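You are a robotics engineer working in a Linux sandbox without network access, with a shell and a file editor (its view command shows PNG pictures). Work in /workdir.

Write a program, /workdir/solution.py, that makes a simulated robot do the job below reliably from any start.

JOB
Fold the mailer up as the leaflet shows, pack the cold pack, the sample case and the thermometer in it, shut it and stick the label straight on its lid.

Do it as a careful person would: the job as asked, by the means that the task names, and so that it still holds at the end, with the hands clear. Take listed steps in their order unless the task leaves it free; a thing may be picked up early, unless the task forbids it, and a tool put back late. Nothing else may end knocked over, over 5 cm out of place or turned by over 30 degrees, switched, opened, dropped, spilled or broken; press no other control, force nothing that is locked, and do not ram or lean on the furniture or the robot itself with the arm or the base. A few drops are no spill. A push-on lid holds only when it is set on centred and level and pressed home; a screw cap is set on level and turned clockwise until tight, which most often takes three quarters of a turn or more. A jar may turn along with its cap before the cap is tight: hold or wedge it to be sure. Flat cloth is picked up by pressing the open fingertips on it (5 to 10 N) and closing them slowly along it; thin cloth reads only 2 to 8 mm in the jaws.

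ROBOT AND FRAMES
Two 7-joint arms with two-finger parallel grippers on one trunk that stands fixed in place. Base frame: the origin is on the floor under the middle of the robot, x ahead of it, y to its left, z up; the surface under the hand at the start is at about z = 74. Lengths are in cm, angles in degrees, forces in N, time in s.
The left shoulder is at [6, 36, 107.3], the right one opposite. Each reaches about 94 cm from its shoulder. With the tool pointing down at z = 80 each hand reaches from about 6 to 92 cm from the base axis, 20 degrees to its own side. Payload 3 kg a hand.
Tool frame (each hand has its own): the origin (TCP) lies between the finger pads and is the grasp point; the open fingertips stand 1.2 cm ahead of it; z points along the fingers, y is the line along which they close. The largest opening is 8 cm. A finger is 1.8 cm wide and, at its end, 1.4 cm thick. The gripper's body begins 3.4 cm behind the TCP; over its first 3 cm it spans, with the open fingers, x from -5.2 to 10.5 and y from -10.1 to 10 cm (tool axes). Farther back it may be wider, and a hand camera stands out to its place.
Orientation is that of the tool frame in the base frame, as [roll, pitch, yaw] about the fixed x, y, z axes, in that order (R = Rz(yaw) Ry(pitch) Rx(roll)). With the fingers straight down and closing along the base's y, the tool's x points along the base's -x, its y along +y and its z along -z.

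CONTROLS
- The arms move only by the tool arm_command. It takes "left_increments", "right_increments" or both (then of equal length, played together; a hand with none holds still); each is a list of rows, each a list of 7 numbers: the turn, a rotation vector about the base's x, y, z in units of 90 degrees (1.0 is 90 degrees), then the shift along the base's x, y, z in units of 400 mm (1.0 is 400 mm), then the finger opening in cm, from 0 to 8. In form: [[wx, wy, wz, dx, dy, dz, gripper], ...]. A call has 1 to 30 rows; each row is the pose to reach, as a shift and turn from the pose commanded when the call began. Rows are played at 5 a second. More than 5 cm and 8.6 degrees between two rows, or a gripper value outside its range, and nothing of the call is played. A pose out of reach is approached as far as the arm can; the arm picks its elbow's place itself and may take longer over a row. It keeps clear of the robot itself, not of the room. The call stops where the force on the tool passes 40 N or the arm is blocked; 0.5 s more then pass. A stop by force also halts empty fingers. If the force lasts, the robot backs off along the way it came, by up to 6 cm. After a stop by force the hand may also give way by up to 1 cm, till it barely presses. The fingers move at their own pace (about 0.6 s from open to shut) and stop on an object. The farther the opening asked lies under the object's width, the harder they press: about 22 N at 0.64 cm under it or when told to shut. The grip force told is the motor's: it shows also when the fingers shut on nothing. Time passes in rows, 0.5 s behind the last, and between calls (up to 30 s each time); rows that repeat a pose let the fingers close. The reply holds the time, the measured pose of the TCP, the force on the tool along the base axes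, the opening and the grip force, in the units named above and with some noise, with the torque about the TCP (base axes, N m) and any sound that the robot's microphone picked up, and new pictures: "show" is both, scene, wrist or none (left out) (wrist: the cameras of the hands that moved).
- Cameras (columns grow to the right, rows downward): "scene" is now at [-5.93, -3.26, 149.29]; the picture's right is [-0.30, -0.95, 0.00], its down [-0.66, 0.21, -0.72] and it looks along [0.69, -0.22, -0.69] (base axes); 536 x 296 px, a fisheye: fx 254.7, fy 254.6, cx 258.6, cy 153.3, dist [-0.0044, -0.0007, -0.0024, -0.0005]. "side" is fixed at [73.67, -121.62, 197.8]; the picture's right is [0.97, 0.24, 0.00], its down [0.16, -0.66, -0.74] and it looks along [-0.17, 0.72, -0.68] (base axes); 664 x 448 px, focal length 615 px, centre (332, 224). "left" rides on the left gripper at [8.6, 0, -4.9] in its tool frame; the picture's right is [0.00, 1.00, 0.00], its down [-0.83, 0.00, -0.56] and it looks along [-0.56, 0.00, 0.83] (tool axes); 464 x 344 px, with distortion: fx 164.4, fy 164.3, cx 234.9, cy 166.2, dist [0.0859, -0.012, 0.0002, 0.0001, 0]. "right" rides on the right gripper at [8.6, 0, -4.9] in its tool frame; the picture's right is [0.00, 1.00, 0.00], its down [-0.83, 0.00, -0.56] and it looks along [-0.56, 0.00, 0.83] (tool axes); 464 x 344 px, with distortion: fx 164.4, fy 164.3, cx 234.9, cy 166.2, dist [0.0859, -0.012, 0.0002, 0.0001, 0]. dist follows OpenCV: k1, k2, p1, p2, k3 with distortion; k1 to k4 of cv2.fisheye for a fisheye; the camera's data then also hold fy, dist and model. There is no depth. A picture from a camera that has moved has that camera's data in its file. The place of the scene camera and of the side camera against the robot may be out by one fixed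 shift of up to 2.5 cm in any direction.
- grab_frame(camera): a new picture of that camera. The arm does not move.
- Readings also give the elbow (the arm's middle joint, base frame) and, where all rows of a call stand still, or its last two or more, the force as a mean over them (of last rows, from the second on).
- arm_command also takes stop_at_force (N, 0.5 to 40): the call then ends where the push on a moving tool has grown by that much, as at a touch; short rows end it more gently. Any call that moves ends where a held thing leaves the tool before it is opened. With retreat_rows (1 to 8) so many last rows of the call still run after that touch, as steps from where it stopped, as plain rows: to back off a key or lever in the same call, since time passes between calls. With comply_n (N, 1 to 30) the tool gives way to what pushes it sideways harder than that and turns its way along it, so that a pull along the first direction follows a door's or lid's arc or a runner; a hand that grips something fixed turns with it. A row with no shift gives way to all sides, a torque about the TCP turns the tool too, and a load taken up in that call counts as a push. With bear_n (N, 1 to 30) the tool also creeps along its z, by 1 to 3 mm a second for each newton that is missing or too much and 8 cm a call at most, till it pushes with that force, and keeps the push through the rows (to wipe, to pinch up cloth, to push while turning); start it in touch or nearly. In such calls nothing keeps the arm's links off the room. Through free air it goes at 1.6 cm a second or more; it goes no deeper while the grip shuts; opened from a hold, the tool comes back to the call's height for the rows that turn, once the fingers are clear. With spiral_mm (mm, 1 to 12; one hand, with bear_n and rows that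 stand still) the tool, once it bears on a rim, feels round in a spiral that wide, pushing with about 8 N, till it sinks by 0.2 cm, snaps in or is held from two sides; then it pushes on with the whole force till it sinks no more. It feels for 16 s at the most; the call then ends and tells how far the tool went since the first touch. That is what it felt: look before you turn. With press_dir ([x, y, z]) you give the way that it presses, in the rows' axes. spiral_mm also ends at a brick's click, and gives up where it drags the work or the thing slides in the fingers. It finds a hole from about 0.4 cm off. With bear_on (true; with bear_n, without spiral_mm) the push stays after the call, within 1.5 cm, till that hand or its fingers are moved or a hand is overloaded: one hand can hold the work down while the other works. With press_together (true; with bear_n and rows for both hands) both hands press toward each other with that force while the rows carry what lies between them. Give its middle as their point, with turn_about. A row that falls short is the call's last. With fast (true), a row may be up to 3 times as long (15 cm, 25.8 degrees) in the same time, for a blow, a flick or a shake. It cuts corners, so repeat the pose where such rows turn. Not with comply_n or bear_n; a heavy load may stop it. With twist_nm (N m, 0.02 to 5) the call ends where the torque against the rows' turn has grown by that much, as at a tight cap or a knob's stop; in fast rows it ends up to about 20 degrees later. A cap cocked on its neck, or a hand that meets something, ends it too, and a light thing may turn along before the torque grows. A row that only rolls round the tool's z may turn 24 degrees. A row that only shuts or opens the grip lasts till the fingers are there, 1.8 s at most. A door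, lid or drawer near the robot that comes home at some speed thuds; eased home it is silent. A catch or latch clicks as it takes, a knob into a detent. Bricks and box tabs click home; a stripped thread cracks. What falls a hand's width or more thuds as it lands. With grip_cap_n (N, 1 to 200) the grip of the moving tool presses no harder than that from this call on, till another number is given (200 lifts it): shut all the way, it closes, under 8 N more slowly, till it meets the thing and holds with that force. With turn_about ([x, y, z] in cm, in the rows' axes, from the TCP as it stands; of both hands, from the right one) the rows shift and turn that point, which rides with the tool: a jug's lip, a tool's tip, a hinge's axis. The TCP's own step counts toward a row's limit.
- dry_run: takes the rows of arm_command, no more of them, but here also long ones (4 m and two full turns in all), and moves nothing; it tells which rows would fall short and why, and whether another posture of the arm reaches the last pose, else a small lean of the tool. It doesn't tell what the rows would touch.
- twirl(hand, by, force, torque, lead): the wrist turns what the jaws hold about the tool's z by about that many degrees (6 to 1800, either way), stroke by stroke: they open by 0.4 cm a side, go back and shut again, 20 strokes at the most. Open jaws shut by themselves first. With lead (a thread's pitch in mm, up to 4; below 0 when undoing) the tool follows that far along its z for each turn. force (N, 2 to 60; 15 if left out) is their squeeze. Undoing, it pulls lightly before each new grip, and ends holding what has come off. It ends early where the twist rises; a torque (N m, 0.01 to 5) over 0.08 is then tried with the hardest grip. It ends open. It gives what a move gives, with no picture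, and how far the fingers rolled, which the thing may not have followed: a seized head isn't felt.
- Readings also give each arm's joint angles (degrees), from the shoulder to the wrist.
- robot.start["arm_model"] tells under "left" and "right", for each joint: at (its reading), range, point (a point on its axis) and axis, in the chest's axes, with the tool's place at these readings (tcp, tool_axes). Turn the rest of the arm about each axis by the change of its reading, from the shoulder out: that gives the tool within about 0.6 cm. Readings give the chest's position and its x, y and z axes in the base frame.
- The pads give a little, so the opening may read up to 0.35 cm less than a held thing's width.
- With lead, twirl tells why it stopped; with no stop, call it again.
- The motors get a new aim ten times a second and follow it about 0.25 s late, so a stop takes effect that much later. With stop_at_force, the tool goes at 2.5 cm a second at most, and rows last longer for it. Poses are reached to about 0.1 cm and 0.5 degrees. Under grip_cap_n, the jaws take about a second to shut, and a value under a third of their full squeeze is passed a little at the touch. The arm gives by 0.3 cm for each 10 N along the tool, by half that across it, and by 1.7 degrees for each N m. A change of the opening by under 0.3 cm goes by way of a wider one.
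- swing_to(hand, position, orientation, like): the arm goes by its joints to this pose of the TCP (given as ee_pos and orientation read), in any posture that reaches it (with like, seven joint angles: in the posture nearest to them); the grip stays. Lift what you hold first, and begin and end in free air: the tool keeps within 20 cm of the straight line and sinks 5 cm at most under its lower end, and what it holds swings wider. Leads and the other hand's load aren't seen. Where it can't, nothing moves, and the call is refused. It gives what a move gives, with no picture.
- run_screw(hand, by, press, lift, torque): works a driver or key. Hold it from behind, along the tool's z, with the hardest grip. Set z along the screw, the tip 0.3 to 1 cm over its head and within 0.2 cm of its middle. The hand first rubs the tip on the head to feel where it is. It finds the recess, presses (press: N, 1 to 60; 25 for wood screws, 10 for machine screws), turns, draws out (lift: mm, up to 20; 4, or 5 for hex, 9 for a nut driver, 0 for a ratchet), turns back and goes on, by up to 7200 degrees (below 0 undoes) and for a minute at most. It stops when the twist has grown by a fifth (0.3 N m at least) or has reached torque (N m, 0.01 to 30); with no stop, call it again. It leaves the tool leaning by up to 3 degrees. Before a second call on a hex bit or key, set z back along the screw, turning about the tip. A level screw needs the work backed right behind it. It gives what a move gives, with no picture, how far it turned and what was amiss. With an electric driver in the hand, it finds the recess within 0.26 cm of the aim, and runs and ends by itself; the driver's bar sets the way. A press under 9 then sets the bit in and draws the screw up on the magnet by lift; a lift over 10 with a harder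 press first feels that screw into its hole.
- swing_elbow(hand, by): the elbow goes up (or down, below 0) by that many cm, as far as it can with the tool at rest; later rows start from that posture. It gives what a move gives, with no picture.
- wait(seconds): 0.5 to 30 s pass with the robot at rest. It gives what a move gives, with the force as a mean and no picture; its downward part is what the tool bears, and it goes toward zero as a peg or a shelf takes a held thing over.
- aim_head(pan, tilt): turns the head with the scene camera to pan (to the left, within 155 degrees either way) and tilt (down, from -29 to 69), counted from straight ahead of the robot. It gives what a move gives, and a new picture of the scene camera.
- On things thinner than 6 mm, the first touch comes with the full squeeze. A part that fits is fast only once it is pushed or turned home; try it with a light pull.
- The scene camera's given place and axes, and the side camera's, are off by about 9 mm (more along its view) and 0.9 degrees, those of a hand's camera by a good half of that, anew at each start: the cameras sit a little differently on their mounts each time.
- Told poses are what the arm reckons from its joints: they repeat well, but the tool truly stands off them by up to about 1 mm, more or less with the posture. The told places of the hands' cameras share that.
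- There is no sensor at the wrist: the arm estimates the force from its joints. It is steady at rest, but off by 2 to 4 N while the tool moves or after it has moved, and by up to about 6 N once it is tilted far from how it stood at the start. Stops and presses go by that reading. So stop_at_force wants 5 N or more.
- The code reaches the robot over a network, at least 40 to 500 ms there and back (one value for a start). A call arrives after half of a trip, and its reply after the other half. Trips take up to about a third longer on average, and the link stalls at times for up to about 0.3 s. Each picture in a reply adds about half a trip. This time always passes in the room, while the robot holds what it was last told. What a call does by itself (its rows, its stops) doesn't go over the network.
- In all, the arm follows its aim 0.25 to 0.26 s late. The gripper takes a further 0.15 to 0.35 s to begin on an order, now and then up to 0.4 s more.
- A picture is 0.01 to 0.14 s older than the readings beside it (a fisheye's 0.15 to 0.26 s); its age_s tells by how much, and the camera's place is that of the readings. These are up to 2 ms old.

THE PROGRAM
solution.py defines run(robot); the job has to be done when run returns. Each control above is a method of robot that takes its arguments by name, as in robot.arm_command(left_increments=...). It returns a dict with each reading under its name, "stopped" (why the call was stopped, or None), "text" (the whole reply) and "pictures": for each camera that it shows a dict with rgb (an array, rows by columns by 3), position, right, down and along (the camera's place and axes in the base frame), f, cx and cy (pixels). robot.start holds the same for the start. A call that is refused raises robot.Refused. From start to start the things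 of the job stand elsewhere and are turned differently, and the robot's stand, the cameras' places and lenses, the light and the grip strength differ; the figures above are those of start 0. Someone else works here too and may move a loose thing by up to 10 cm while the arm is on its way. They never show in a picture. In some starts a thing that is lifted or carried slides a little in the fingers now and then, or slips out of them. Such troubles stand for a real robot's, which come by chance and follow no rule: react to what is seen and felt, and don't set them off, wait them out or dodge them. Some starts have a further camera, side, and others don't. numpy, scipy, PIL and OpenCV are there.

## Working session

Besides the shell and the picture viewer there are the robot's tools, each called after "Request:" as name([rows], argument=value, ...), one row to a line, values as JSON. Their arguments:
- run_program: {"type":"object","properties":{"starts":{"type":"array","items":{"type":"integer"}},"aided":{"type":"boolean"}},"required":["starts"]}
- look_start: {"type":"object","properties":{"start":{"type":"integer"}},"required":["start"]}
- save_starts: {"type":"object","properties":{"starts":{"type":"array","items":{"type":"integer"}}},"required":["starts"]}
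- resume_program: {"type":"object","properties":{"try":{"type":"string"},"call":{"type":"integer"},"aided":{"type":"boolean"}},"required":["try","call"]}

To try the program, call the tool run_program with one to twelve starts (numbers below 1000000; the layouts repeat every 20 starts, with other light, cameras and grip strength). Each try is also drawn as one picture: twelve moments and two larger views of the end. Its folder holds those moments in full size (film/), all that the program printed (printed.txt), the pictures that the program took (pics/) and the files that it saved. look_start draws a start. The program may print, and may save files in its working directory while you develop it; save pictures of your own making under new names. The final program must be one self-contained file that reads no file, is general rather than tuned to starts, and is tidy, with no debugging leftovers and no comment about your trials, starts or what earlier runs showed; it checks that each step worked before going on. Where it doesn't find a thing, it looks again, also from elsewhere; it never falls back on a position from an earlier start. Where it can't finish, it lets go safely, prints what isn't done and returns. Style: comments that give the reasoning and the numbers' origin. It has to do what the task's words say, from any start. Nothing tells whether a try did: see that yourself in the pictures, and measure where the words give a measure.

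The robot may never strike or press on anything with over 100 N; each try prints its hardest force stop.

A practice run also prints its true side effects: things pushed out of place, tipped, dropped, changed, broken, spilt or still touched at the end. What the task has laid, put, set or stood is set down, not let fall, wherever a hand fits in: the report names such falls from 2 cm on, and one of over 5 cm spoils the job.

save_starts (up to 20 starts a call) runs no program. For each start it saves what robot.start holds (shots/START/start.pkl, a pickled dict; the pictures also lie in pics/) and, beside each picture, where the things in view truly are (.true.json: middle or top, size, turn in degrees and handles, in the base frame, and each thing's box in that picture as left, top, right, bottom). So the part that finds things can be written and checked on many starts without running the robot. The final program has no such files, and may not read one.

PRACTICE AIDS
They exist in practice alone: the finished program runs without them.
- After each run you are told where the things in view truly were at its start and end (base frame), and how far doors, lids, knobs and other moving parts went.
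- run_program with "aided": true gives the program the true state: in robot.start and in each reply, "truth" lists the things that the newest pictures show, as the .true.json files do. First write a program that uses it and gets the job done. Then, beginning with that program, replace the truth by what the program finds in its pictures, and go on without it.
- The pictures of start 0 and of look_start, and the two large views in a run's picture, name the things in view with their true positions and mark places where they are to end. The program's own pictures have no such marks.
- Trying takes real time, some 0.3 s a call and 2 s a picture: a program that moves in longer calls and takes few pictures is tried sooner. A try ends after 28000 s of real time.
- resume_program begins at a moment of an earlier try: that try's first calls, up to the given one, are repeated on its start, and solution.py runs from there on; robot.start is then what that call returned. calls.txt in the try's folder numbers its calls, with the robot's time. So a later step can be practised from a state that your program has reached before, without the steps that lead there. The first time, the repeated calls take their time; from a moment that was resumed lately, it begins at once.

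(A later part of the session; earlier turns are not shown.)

View /workdir/pics/m.png

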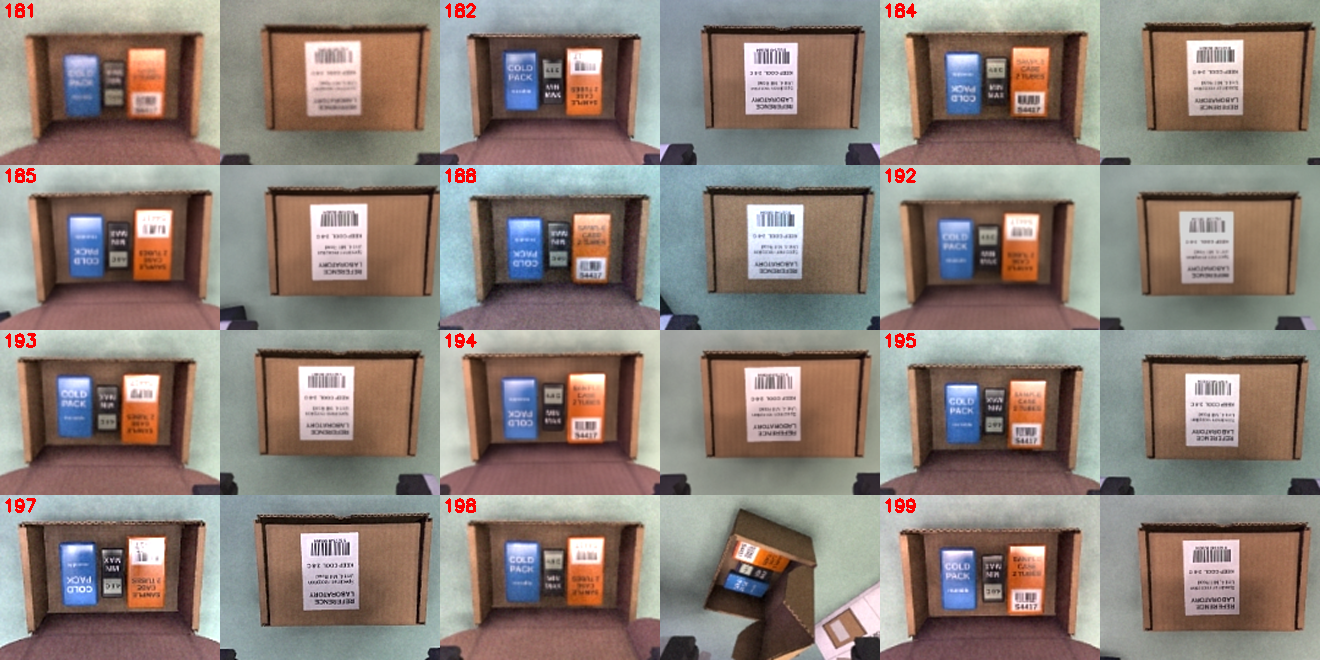

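```bash
cd /workdir && python3 - <<'E'
import glob,json
from PIL import Image,ImageDraw
fs=sorted(glob.glob('runs/106_start198/pics/*.png'))[-28:]
W=Image.new('RGB',(7*260,4*193+420))
for i,f in enumerate(fs):
    im=Image.open(f).convert('RGB').resize((260,193)); ImageDraw.Draw(im).text((3,3),f.split('/')[-1],fill='red'); W.paste(im,(i%7*260,i//7*193))
for i,f in enumerate(['10_1125s','11_1271s']):
    im=Image.open(f'runs/106_start198/film/{f}.png').convert('RGB'); w,h=im.size
    W.paste(im.crop((int(w*.3),int(h*.15),int(w*.7),int(h*.7))).resize((560,420)),(i*560,4*193))
W.save('pics/f198.png')
E
sed -n 590,680p runs/106_start198/calls.txt | awk '{printf "%s:%s:%s  ",$1,$2,substr($4,1,5)}'; grep -n "def check" -A22 src/p6_fold.py
```

```text
590:1032.6:arm_c  591:1034.8:arm_c  592:1038.3:swing  593:1040.8:arm_c  594:1042.8:arm_c  595:1045.8:arm_c  596:1046.8:arm_c  597:1047.9:arm_c  598:1048.7:arm_c  599:1050.2:arm_c  600:1051.2:arm_c  601:1052.0:arm_c  602:1053.2:arm_c  603:1054.6:arm_c  604:1059.4:swing  605:1061.7:arm_c  606:1062.8:swing  607:1063.6:arm_c  608:1063.7:grab_  609:1065.8:swing  610:1068.2:arm_c  611:1068.3:grab_  612:1071.1:arm_c  613:1071.2:grab_  614:1073.1:arm_c  615:1075.0:arm_c  616:1075.8:arm_c  617:1076.2:grab_  618:1078.3:arm_c  619:1079.3:arm_c  620:1080.1:arm_c  621:1080.9:arm_c  622:1081.0:grab_  623:1084.8:swing  624:1086.6:arm_c  625:1086.7:grab_  626:1088.9:arm_c  627:1089.0:grab_  628:1096.0:arm_c  629:1098.2:arm_c  630:1101.7:swing  631:1104.3:arm_c  632:1106.1:arm_c  633:1109.1:arm_c  634:1111.1:arm_c  635:1112.3:arm_c  636:1113.3:arm_c  637:1114.2:arm_c  638:1115.7:arm_c  639:1116.7:arm_c  640:1117.6:arm_c  641:1118.8:arm_c  642:1120.4:arm_c  643:1125.1:swing  644:1127.3:arm_c  645:1128.4:swing  646:1129.4:arm_c  647:1129.5:grab_  648:1132.0:swing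  649:1134.2:arm_c  650:1134.3:grab_  651:1137.1:arm_c  652:1137.2:grab_  653:1139.0:arm_c  654:1140.9:arm_c  655:1141.7:arm_c  656:1142.1:grab_  657:1144.3:arm_c  658:1145.4:arm_c  659:1146.2:arm_c  660:1147.0:arm_c  661:1147.1:grab_  662:1150.9:swing  663:1152.7:arm_c  664:1152.8:grab_  665:1155.0:arm_c  666:1155.1:grab_  667:1162.1:arm_c  668:1164.5:arm_c  669:1168.0:swing  670:1170.5:arm_c  671:1172.5:arm_c  672:1175.5:arm_c  673:1176.5:arm_c  674:1177.6:arm_c  675:1178.5:arm_c  676:1180.0:arm_c  677:1181.0:arm_c  678:1181.8:arm_c  679:1183.1:arm_c  680:1184.6:arm_c  33:    def check(self, hand, **least):
34-        """Makes sure that creases have kept at least these angles."""
35-        least = {name.replace('_', ' '): angle for name, angle in least.items()}
36-        self.watch(hand, *least)
37-        for name, angle in least.items():
38-            if self.folds[name] < angle:
39-                raise Failed(f'the {name} panel stands at {self.folds[name]:.0f} degrees only')
40-
41-    def approach(self, hand, hover):
42-        """Brings a hand to hover(box); the other camera checks that the mailer is still there."""
43-        self.watch(OTHER[hand])
44-        for _ in range(3):
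45-            box = self.box
46-            self.rig.travel(hand, hover(box))
47-            self.watch(OTHER[hand])
48-            if apart(box, self.box) < 1.5:
49-                return self.box
50-        raise Failed('the mailer does not lie still')
51-
52-    def pinch(self, hand, pose, thickness):
53-        """Shuts the jaws on a wall; the other hand lets go only once the opening proves the hold."""
54-        self.rig.grip(hand, 0)
55-        self.rig.move(hand, pose, step=0.3)
```

View /workdir/pics/f198.png

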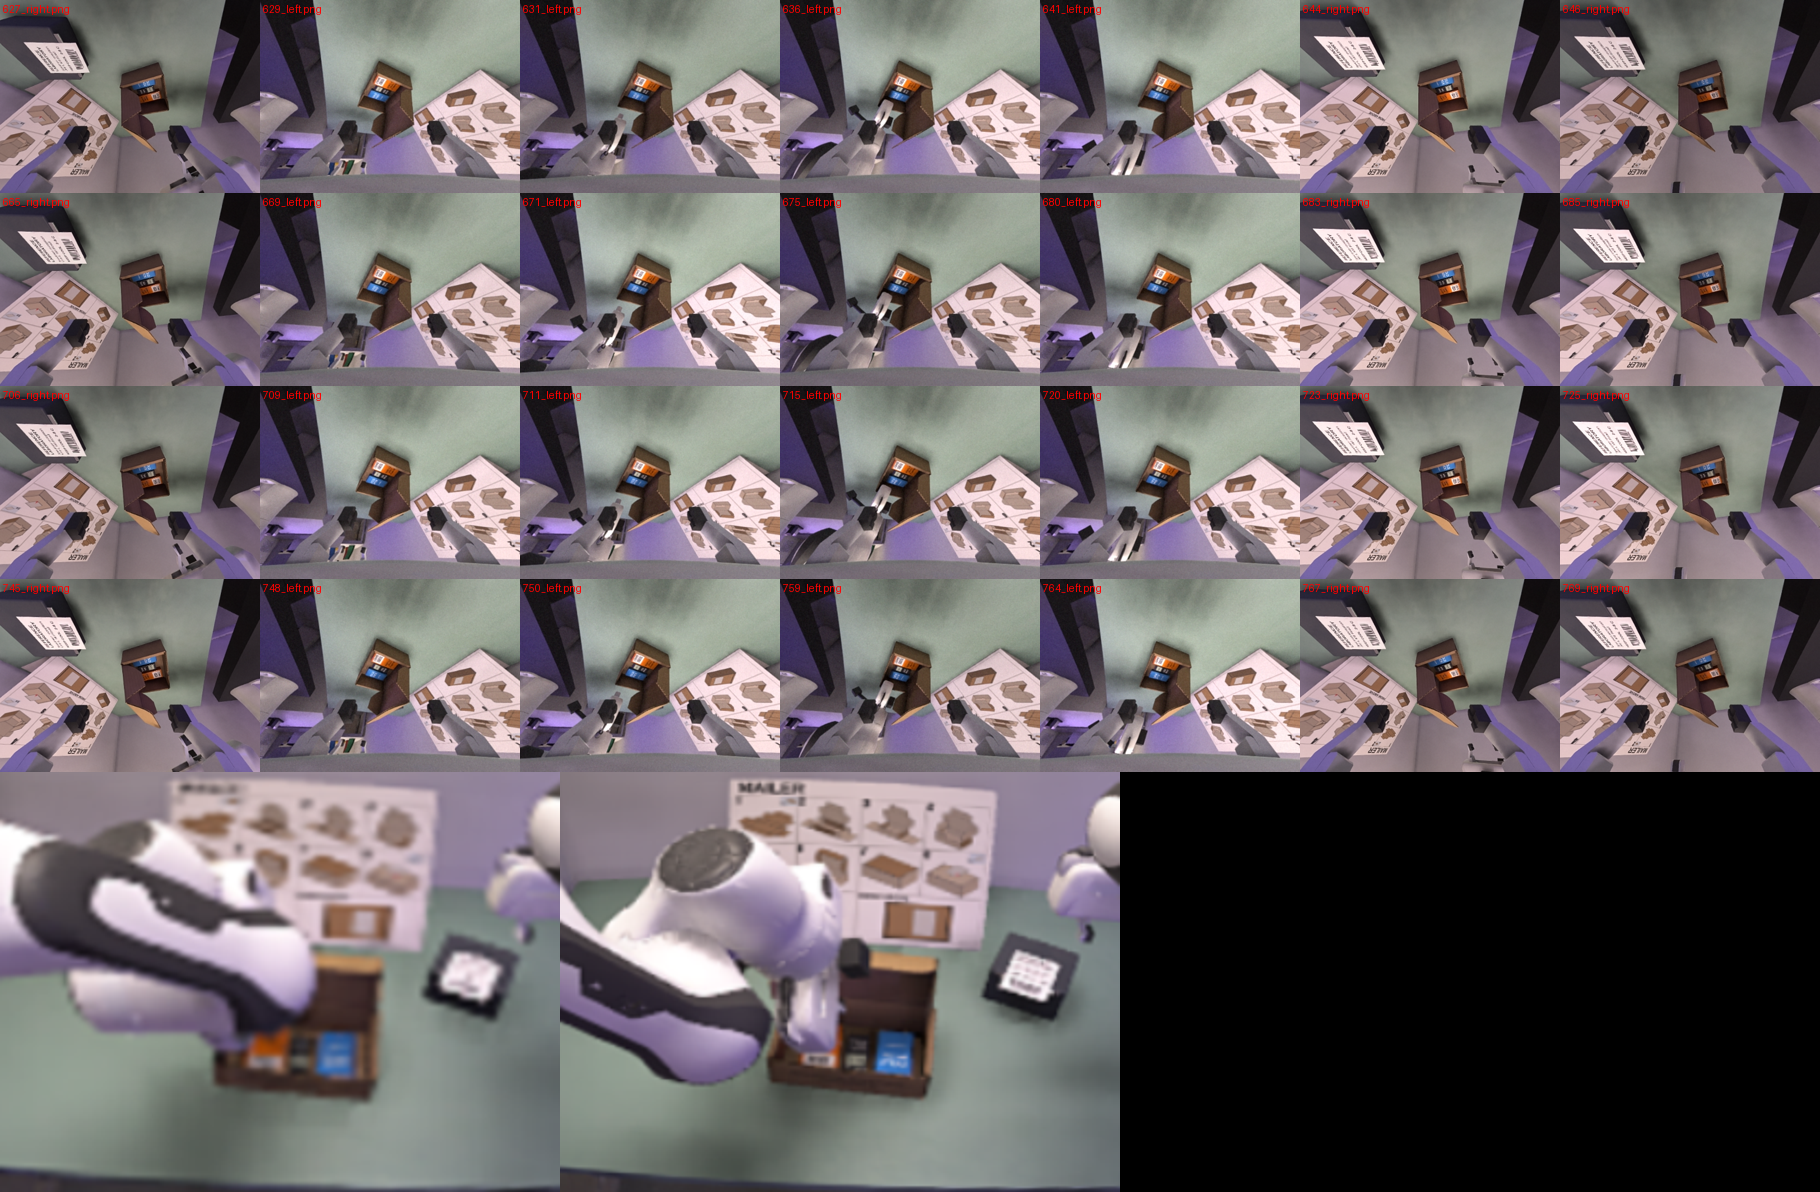

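```bash
cd /workdir && sed -n 1,32p src/p6_fold.py; grep -n "def home" -A12 src/*.py; grep -n "def wing_pose" -B12 -A14 src/p5_poses.py; ls runs/106_start198/pics/*.png | tail -45 | xargs -n1 basename | tr '\n' ' '; echo; ls runs/106_start197/pics/*.png | tail -30 | xargs -n1 basename | tr '\n' ' '; ls dev
```

```text
# ------------------------------------------------------------------------------------- folding
# Measured on the card: a crease bent to some angle springs back to 0.58 * (angle - 14), so each
# panel is bent well past where it has to stay. The mailer weighs 2 N and a crease takes about
# 5 N, so one hand always holds the mailer while the other one folds.

FRONT_PEAK = 122   # bent farther, the pinching hand's body would meet the floor


class Folder(Scene):
    """Turns the flat blank into an open box."""

    def __init__(self, rig):
        super().__init__(rig)
        self.holder = None   # the hand that pinches the mailer
        self.held_at = None  # u of that pinch on the front wall

    def watch(self, hand, *unsure):
        """Looks at the mailer from above that hand's side; if that is no good, from elsewhere."""
        s, held = SIGN[hand], self.box
        for azimuth, pitch, distance in ((115, -15, 36), (100, -5, 42), (140, -5, 42)):
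            view = self.rig.look_at(hand, self.box.point([0, 2, 4]) - 3 * s * Y, -s * azimuth, pitch, distance)
            if self.see_box(view, *unsure):
                break
        else:
            raise Failed('the mailer is not clearly in sight')
        if self.holder:   # a pinch places it more exactly than a picture does
            if apart(held, self.box) > 1.2:
                raise Failed('the mailer has slipped in the fingers')
            self.box = held

src/p3_rig.py:344:    def home(self, hand):
src/p3_rig.py-345-        """Parks a hand on its own side, above the raised lid's height, with its elbow up."""
src/p3_rig.py-346-        aim, side = self.aim[hand], -SIGN[hand]
src/p3_rig.py-347-        outward = 8 + 22 * max(0, side * aim.R[1, 2])   # farther if its wrist leans toward the other arm
src/p3_rig.py-348-        self.travel(hand, aim._replace(tip=BASE.point([50, side * min(side * aim.tip[1] + outward, 31), 28])))
src/p3_rig.py-349-        self.swing(hand, BASE.pose([47, 31 * side, 28], axes(180), aim.grip))
src/p3_rig.py-350-
src/p3_rig.py-351-    def look(self, hand):
src/p3_rig.py-352-        self.reading = {**self.reading, **self.robot.grab_frame(camera=hand)}
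src/p3_rig.py-353-        return View(self.reading['pictures'][hand], hand, self)
src/p3_rig.py-354-
src/p3_rig.py-355-    def look_at(self, hand, target, azimuth, pitch, distance):
src/p3_rig.py-356-        """Takes a picture of a point. The camera looks straight down at a pitch of 34 degrees."""
86-        'sprung': [(36, 160, 38, 7, 6, 8), (36, 160, 38, 7, 0.5, 0.6), (45, 160, 38, 6), (70, 180, 35, 4.4)],
87-        'stuck': [(80, 190, 20, 6, 3, 9), (80, 190, 20, 6, 0.5, 1.5), (85, 200, 20, 5.5)]}
88-ROLL_DOWN = [(90, 165, 35, 4.4), (90, 180, 35, 4.4), (90, 200, 28, 4.4), (90, 215, 12, 5), (90, 225, 4, 5.5),
89-             (90, 238, 0, 5.7)]
90-
91-
92-def lid_edge_pose(box, hand, u, v, grip):
93-    """A nearly level hand astride the side of the open lid; v counts from the lid's plane."""
94-    return box.hinged(HALF_DEPTH, -2).pose([u * SIGN[hand], HALF_DEPTH + v, 13.25],
95-                                           mirrored(hand, 180, 0, 76), grip)
96-
97-
98:def wing_pose(box, hand, angle, gap=0, out=0):
99-    """The front finger pushes a wing round; past 90 degrees the other one backs the lid."""
100-    lever = 4.5 if angle <= 90 else 3.1
101-    u, v = [9.37, 0] + lever * unit(-angle) + CARD / 2 * unit(90 - angle)
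102-    pad = v + gap + FINGER * (angle <= 90) - np.interp(angle, [0, 15, 90], [0, 1.1, 0])
103-    grip = 4 if angle <= 90 else 0.5 - pad
104-    return lid_edge_pose(box, hand, u + out, pad + grip / 2, grip)
105-
106-
107-def tuck_point(lid, tuck, along, off=0):
108-    """(v, z) on the tuck, with the lid open by one angle and the tuck folded by the other."""
109-    return [6.62, 6.45] + LID * unit(180 - lid) + along * unit(180 - lid + tuck) + off * unit(90 - lid + tuck)
110-
111-
112-def tuck_pinch_pose(box, lid, tuck, grip=0, along=1.7):
542_left.png 544_left.png 545_right.png 548_right.png 552_right.png 561_right.png 562_right.png 574_right.png 579_right.png 581_left.png 583_left.png 587_left.png 596_left.png 597_left.png 602_left.png 606_right.png 608_right.png 627_right.png 629_left.png 631_left.png 636_left.png 641_left.png 644_right.png 646_right.png 665_right.png 669_left.png 671_left.png 675_left.png 680_left.png 683_right.png 685_right.png 706_right.png 709_left.png 711_left.png 715_left.png 720_left.png 723_right.png 725_right.png 745_right.png 748_left.png 750_left.png 759_left.png 764_left.png 767_right.png 769_right.png 
474_left.png 480_right.png 482_right.png 483_right.png 485_right.png 493_left.png 495_left.png 496_right.png 498_right.png 503_right.png 512_right.png 513_right.png 525_right.png 530_right.png 533_left.png 535_left.png 539_left.png 548_left.png 549_left.png 555_left.png 558_right.png 560_right.png 579_left.png 580_left.png 584_right.png 593_left.png 613_left.png 615_left.png 639_left.png 641_left.png am.py
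arm.py
b.sh
cam.py
draws.py
e.py
e1.py
e10.py
e11.py
e12.py
e13.py
e14.py
e15.py
e16.py
e17.py
e18.py
e19.py
e2.py
e20.py
e21.py
e3.py
e4.py
e5.py
e6.py
e7.py
e8.py
e9.py
ed.py
ends.py
fam.py
fin.sh
items.py
jt.py
labels.py
last.sh
lay.py
lg.sh
lib0.py
locks.py
mk.py
mk.sh
model.py
mont.py
mv.py
off.py
ops.py
ops2.py
ops3.py
ops4.py
ops5.py
ops6.py
sa.sh
sim.py
simall.sh
sum.sh
t.py
t1.py
t10.py
t11.py
t12.py
t13.py
t14.py
t15.py
t16.py
t17.py
t18.py
t19.py
t19r.py
t2.py
t3.py
t4.py
t5.py
t6.py
t7.py
t8.py
t9.py
tr.sh
v.py
ways.py
```

```bash
cd /workdir && python3 - <<'E'
import glob,json
from PIL import Image,ImageDraw
fs=sorted(glob.glob('runs/106_start198/pics/*.png'))[-38:-26]
W=Image.new('RGB',(4*420,3*400+300))
for i,f in enumerate(fs):
    im=Image.open(f).convert('RGB').crop((150,90,340,271)).resize((420,400),Image.LANCZOS); ImageDraw.Draw(im).text((3,3),f.split('/')[-1],fill='red'); W.paste(im,(i%4*420,i//4*400))
for i,s in enumerate([197,198,199]):
    im=Image.open(sorted(glob.glob(f'runs/106_start{s}/film/*.png'))[-1]).convert('RGB')
    W.paste(im.resize((540,300)),(i*545,1200))
W.save('pics/g198.png')
E
```

```text
(no output)
```

View /workdir/pics/g198.png

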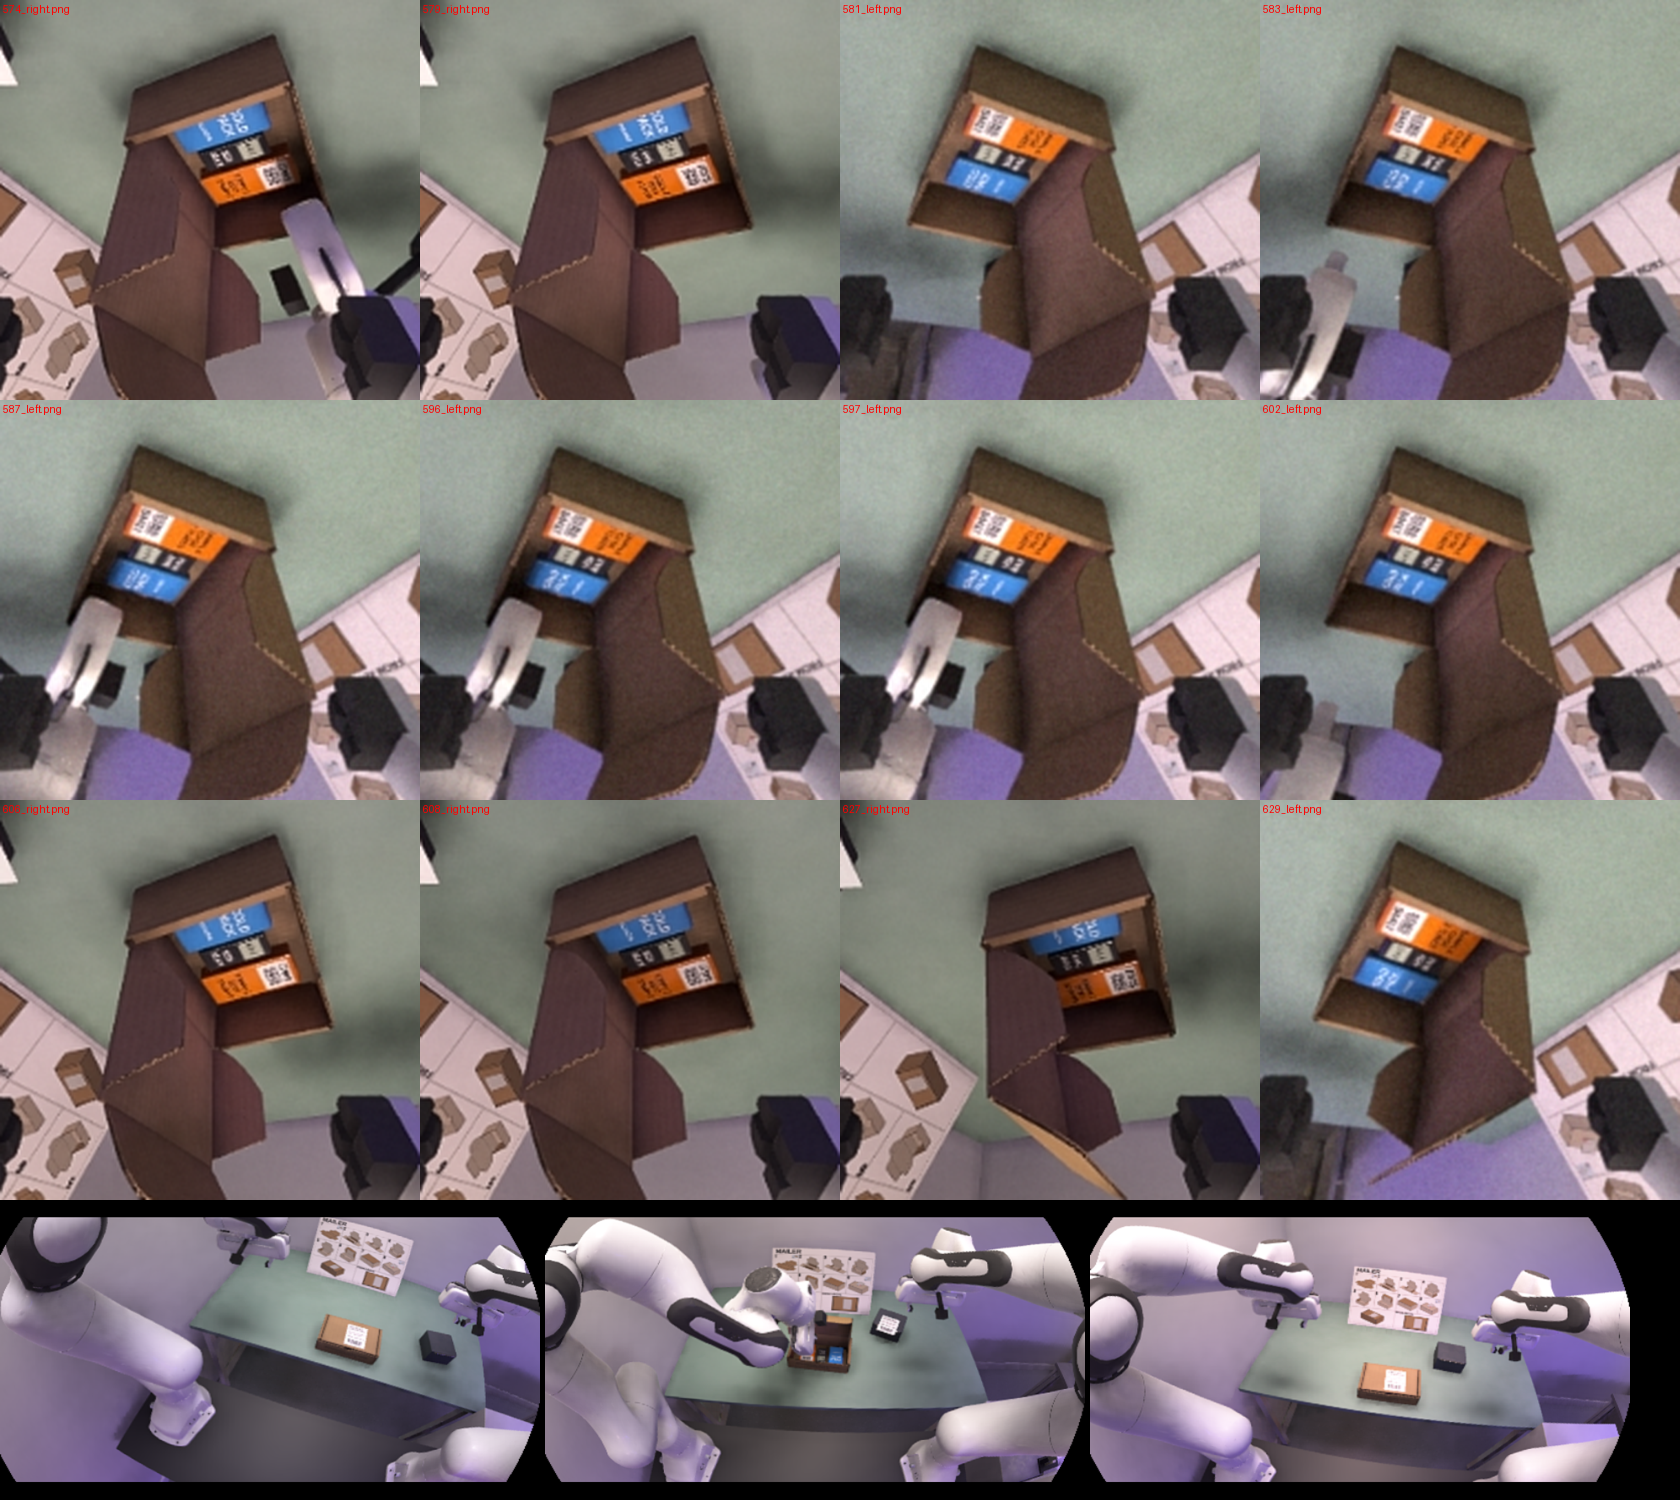

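```bash
cd /workdir && python3 - <<'E'
import glob,json
from PIL import Image,ImageDraw
a=[f'runs/106_start197/pics/{n}.png' for n in '530_right 539_left 548_left 558_right'.split()]
b=[f'runs/106_start198/pics/{n}.png' for n in '579_right 587_left 596_left 606_right'.split()]
fs=sorted(glob.glob('runs/106_start198/pics/*.png'))
fs=[f for f in fs if int(f.split('/')[-1][:3])<574]
fs=fs[14:]
st=max(1,len(fs)//32+1); fs=fs[::st]
W=Image.new('RGB',(1680,800+4*200))
for i,f in enumerate(a+b):
    im=Image.open(f).convert('RGB').crop((150,90,340,271)).resize((420,400),Image.LANCZOS); ImageDraw.Draw(im).text((3,3),f[9:],fill='red'); W.paste(im,(i%4*420,i//4*400))
for i,f in enumerate(fs[:32]):
    im=Image.open(f).convert('RGB').crop((110,60,360,298)).resize((210,200),Image.LANCZOS); ImageDraw.Draw(im).text((3,3),f.split('/')[-1],fill='red'); W.paste(im,(i%8*210,800+i//8*200))
W.save('pics/h198.png')
E
grep -n "def see_box" -A40 src/*.py | cut -d- -f3- | head -70
```

```text
src/p4_scene.py:235:    def see_box(self, view, *unsure):
        """Tells whether a picture shows the mailer, and notes its place and folds. A true fit passes 0.9."""
        fits = [self.fit_box(view, self.box.place(), unsure)]
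        if fits[0][1] < 0.92:   # someone may have moved it, or creases may have sprung back
            moved = search(view, 'card', mailer_shape(self.folds), around(self.box.place(), 10, 5, (-25, 0, 25)))
            creased = [name for name in self.folds if name in unsure or self.folds[name] > 20]
            fits += [self.fit_box(view, *guess) for guess in
                     ((moved, unsure), (self.box.place(), 2 * creased), (moved, 2 * creased))]
            if max(share for _, share in fits) < 0.88:   # a step that broke off may have left any panel bent
                fits += [self.fit_box(view, place, 2 * list(self.folds), 70) for place in (self.box.place(), moved)]
        best = max(share for _, share in fits)
        if best > 0.85:   # the earlier fits assume less, so they go first if they are about as good
            values = next(values for values, share in fits if share > best - 0.02)
            self.box, self.folds = Frame(*values[:3]), dict(zip(self.folds, values[3:]))
        return best > 0.85

    def crowding(self, place, rects):
        """By how much the rectangles would come nearer than 1.5 cm to what stands on the table."""
        frame = Frame(*place)
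        corners = frame.point(slab(np.concatenate(rects), 0))
        gaps = [distance_to(self.label.point(slab(rim(FEEDER), 0)), frame, rects).min(),
                self.leaflet - corners[:, 0].max(), self.wall - corners[:, 1].max(),
                frame.point(3 * Y)[0] - self.edge - 10]   # its weight stays well on the table
        return np.maximum(0, 1.5 - np.array(gaps)).sum()

    def roomy(self, place, rects, reach):
        return min(around(place, reach, 1, [0]),
                   key=lambda near: 20 * self.crowding(near, rects) + np.linalg.norm((near - place) * [2, 1, 0]))

    def way(self, start, step):
        """Places that lead the mailer to one with room for a step; none if it has room already."""
        start = np.r_[start[:2], facing(start[2])]
        goal = self.roomy(WORK_PLACE, ROOM[step], 22)
        if self.crowding(start, ROOM[step]) < 0.5 and np.all(abs(start - goal) < [4, 5, 5]):
            return []
        places = [start]
        for left in range(int(np.max(abs(goal - start) / [3, 3, 8])) + 1, 1, -1):
            places.append(self.roomy(places[-1] + (goal - places[-1]) / left,
                                     FLAT if step == 'back wall' else FLAPS, 6 * (step != 'box')))
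        return places[1:] + [goal]
```

View /workdir/pics/h198.png

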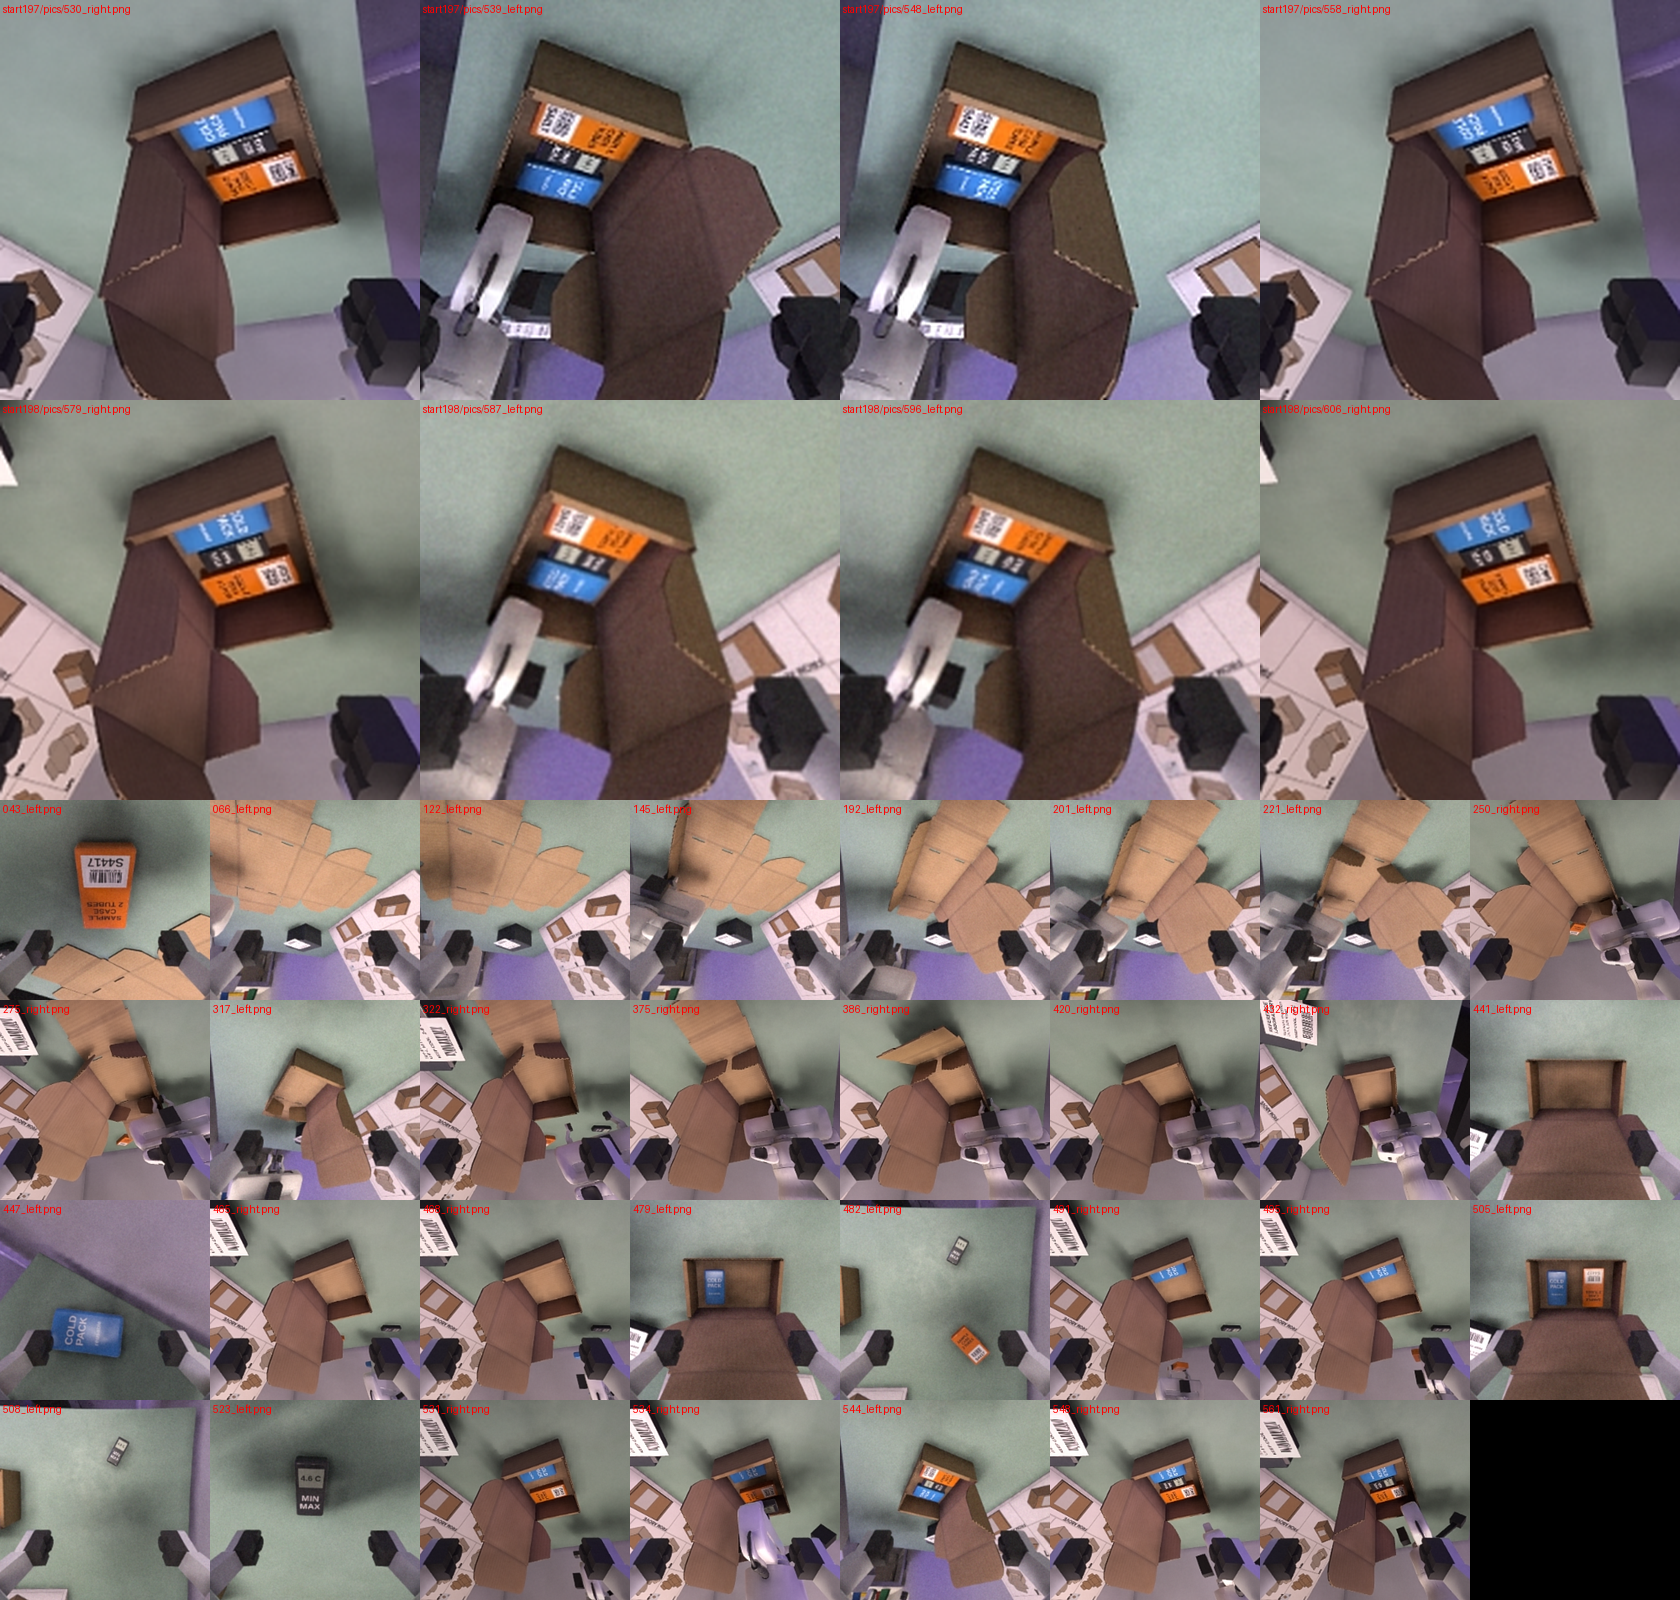

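```bash
cd /workdir && cmp solution.py runs/106_start199/solution.py && echo same-as-tested; python3 -m py_compile solution.py && echo compiles; wc -l solution.py; grep -nE "open\(|imwrite|imread|pickle|truth|\.save|environ|TODO|debug" solution.py; grep -nE "^(import|from) |print\(" solution.py; for d in runs/106_start*; do echo "$d: $(wc -l < $d/printed.txt)"; [ $d != runs/106_start198 ] && cut -c1-140 $d/printed.txt; done
```

```text
same-as-tested
compiles
2080 solution.py
11:import itertools
12:from collections import namedtuple
13:from contextlib import suppress
15:import cv2
16:import numpy as np
17:from scipy.optimize import least_squares
18:from scipy.spatial.distance import cdist
19:from scipy.spatial.transform import Rotation
816:def footprint(size):
934:        for guess in filter(None, best_matches(own, any_item, footprint(size)) + [self.items.get(name)]):
936:            inside = ramp(distance_to(GRID, frame, footprint(size)), 0, -0.5)
954:        return np.min([distance_to(points, frame, footprint(ITEMS[other]))
1642:        outline = np.uint8(distance_to(PATCH, Frame(0, 0, item.yaw), footprint(ITEMS[name])) < 0.5)
1664:        if not self.spot_item(name, rig.look('left'), distance_to(GRID, item, footprint(ITEMS[name])) < 5):
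1748:            under = distance_to(GRID, self.items[name], footprint(ITEMS[name])) < 0.5
1787:            print(f'The {name} lies in the box after all.')
2021:                print(f'A try to {name} failed: {why}.')
2080:        print('Not done: ' + ', '.join(name for name, *_ in todo) + '.')
runs/106_start181: 0
runs/106_start182: 2
A try to fold the front wall failed: the front panel stands at 3 degrees only.
A try to pack the thermometer failed: the thermometer is not in the fingers.
runs/106_start184: 0
runs/106_start185: 0
runs/106_start188: 1
A try to pack the sample case failed: the sample case is not in the fingers.
runs/106_start192: 0
runs/106_start193: 0
runs/106_start194: 0
runs/106_start195: 1
A try to make room for the blank failed: a finger has met something on its way round the sample case.
runs/106_start197: 0
runs/106_start198: 6
runs/106_start199: 0
```

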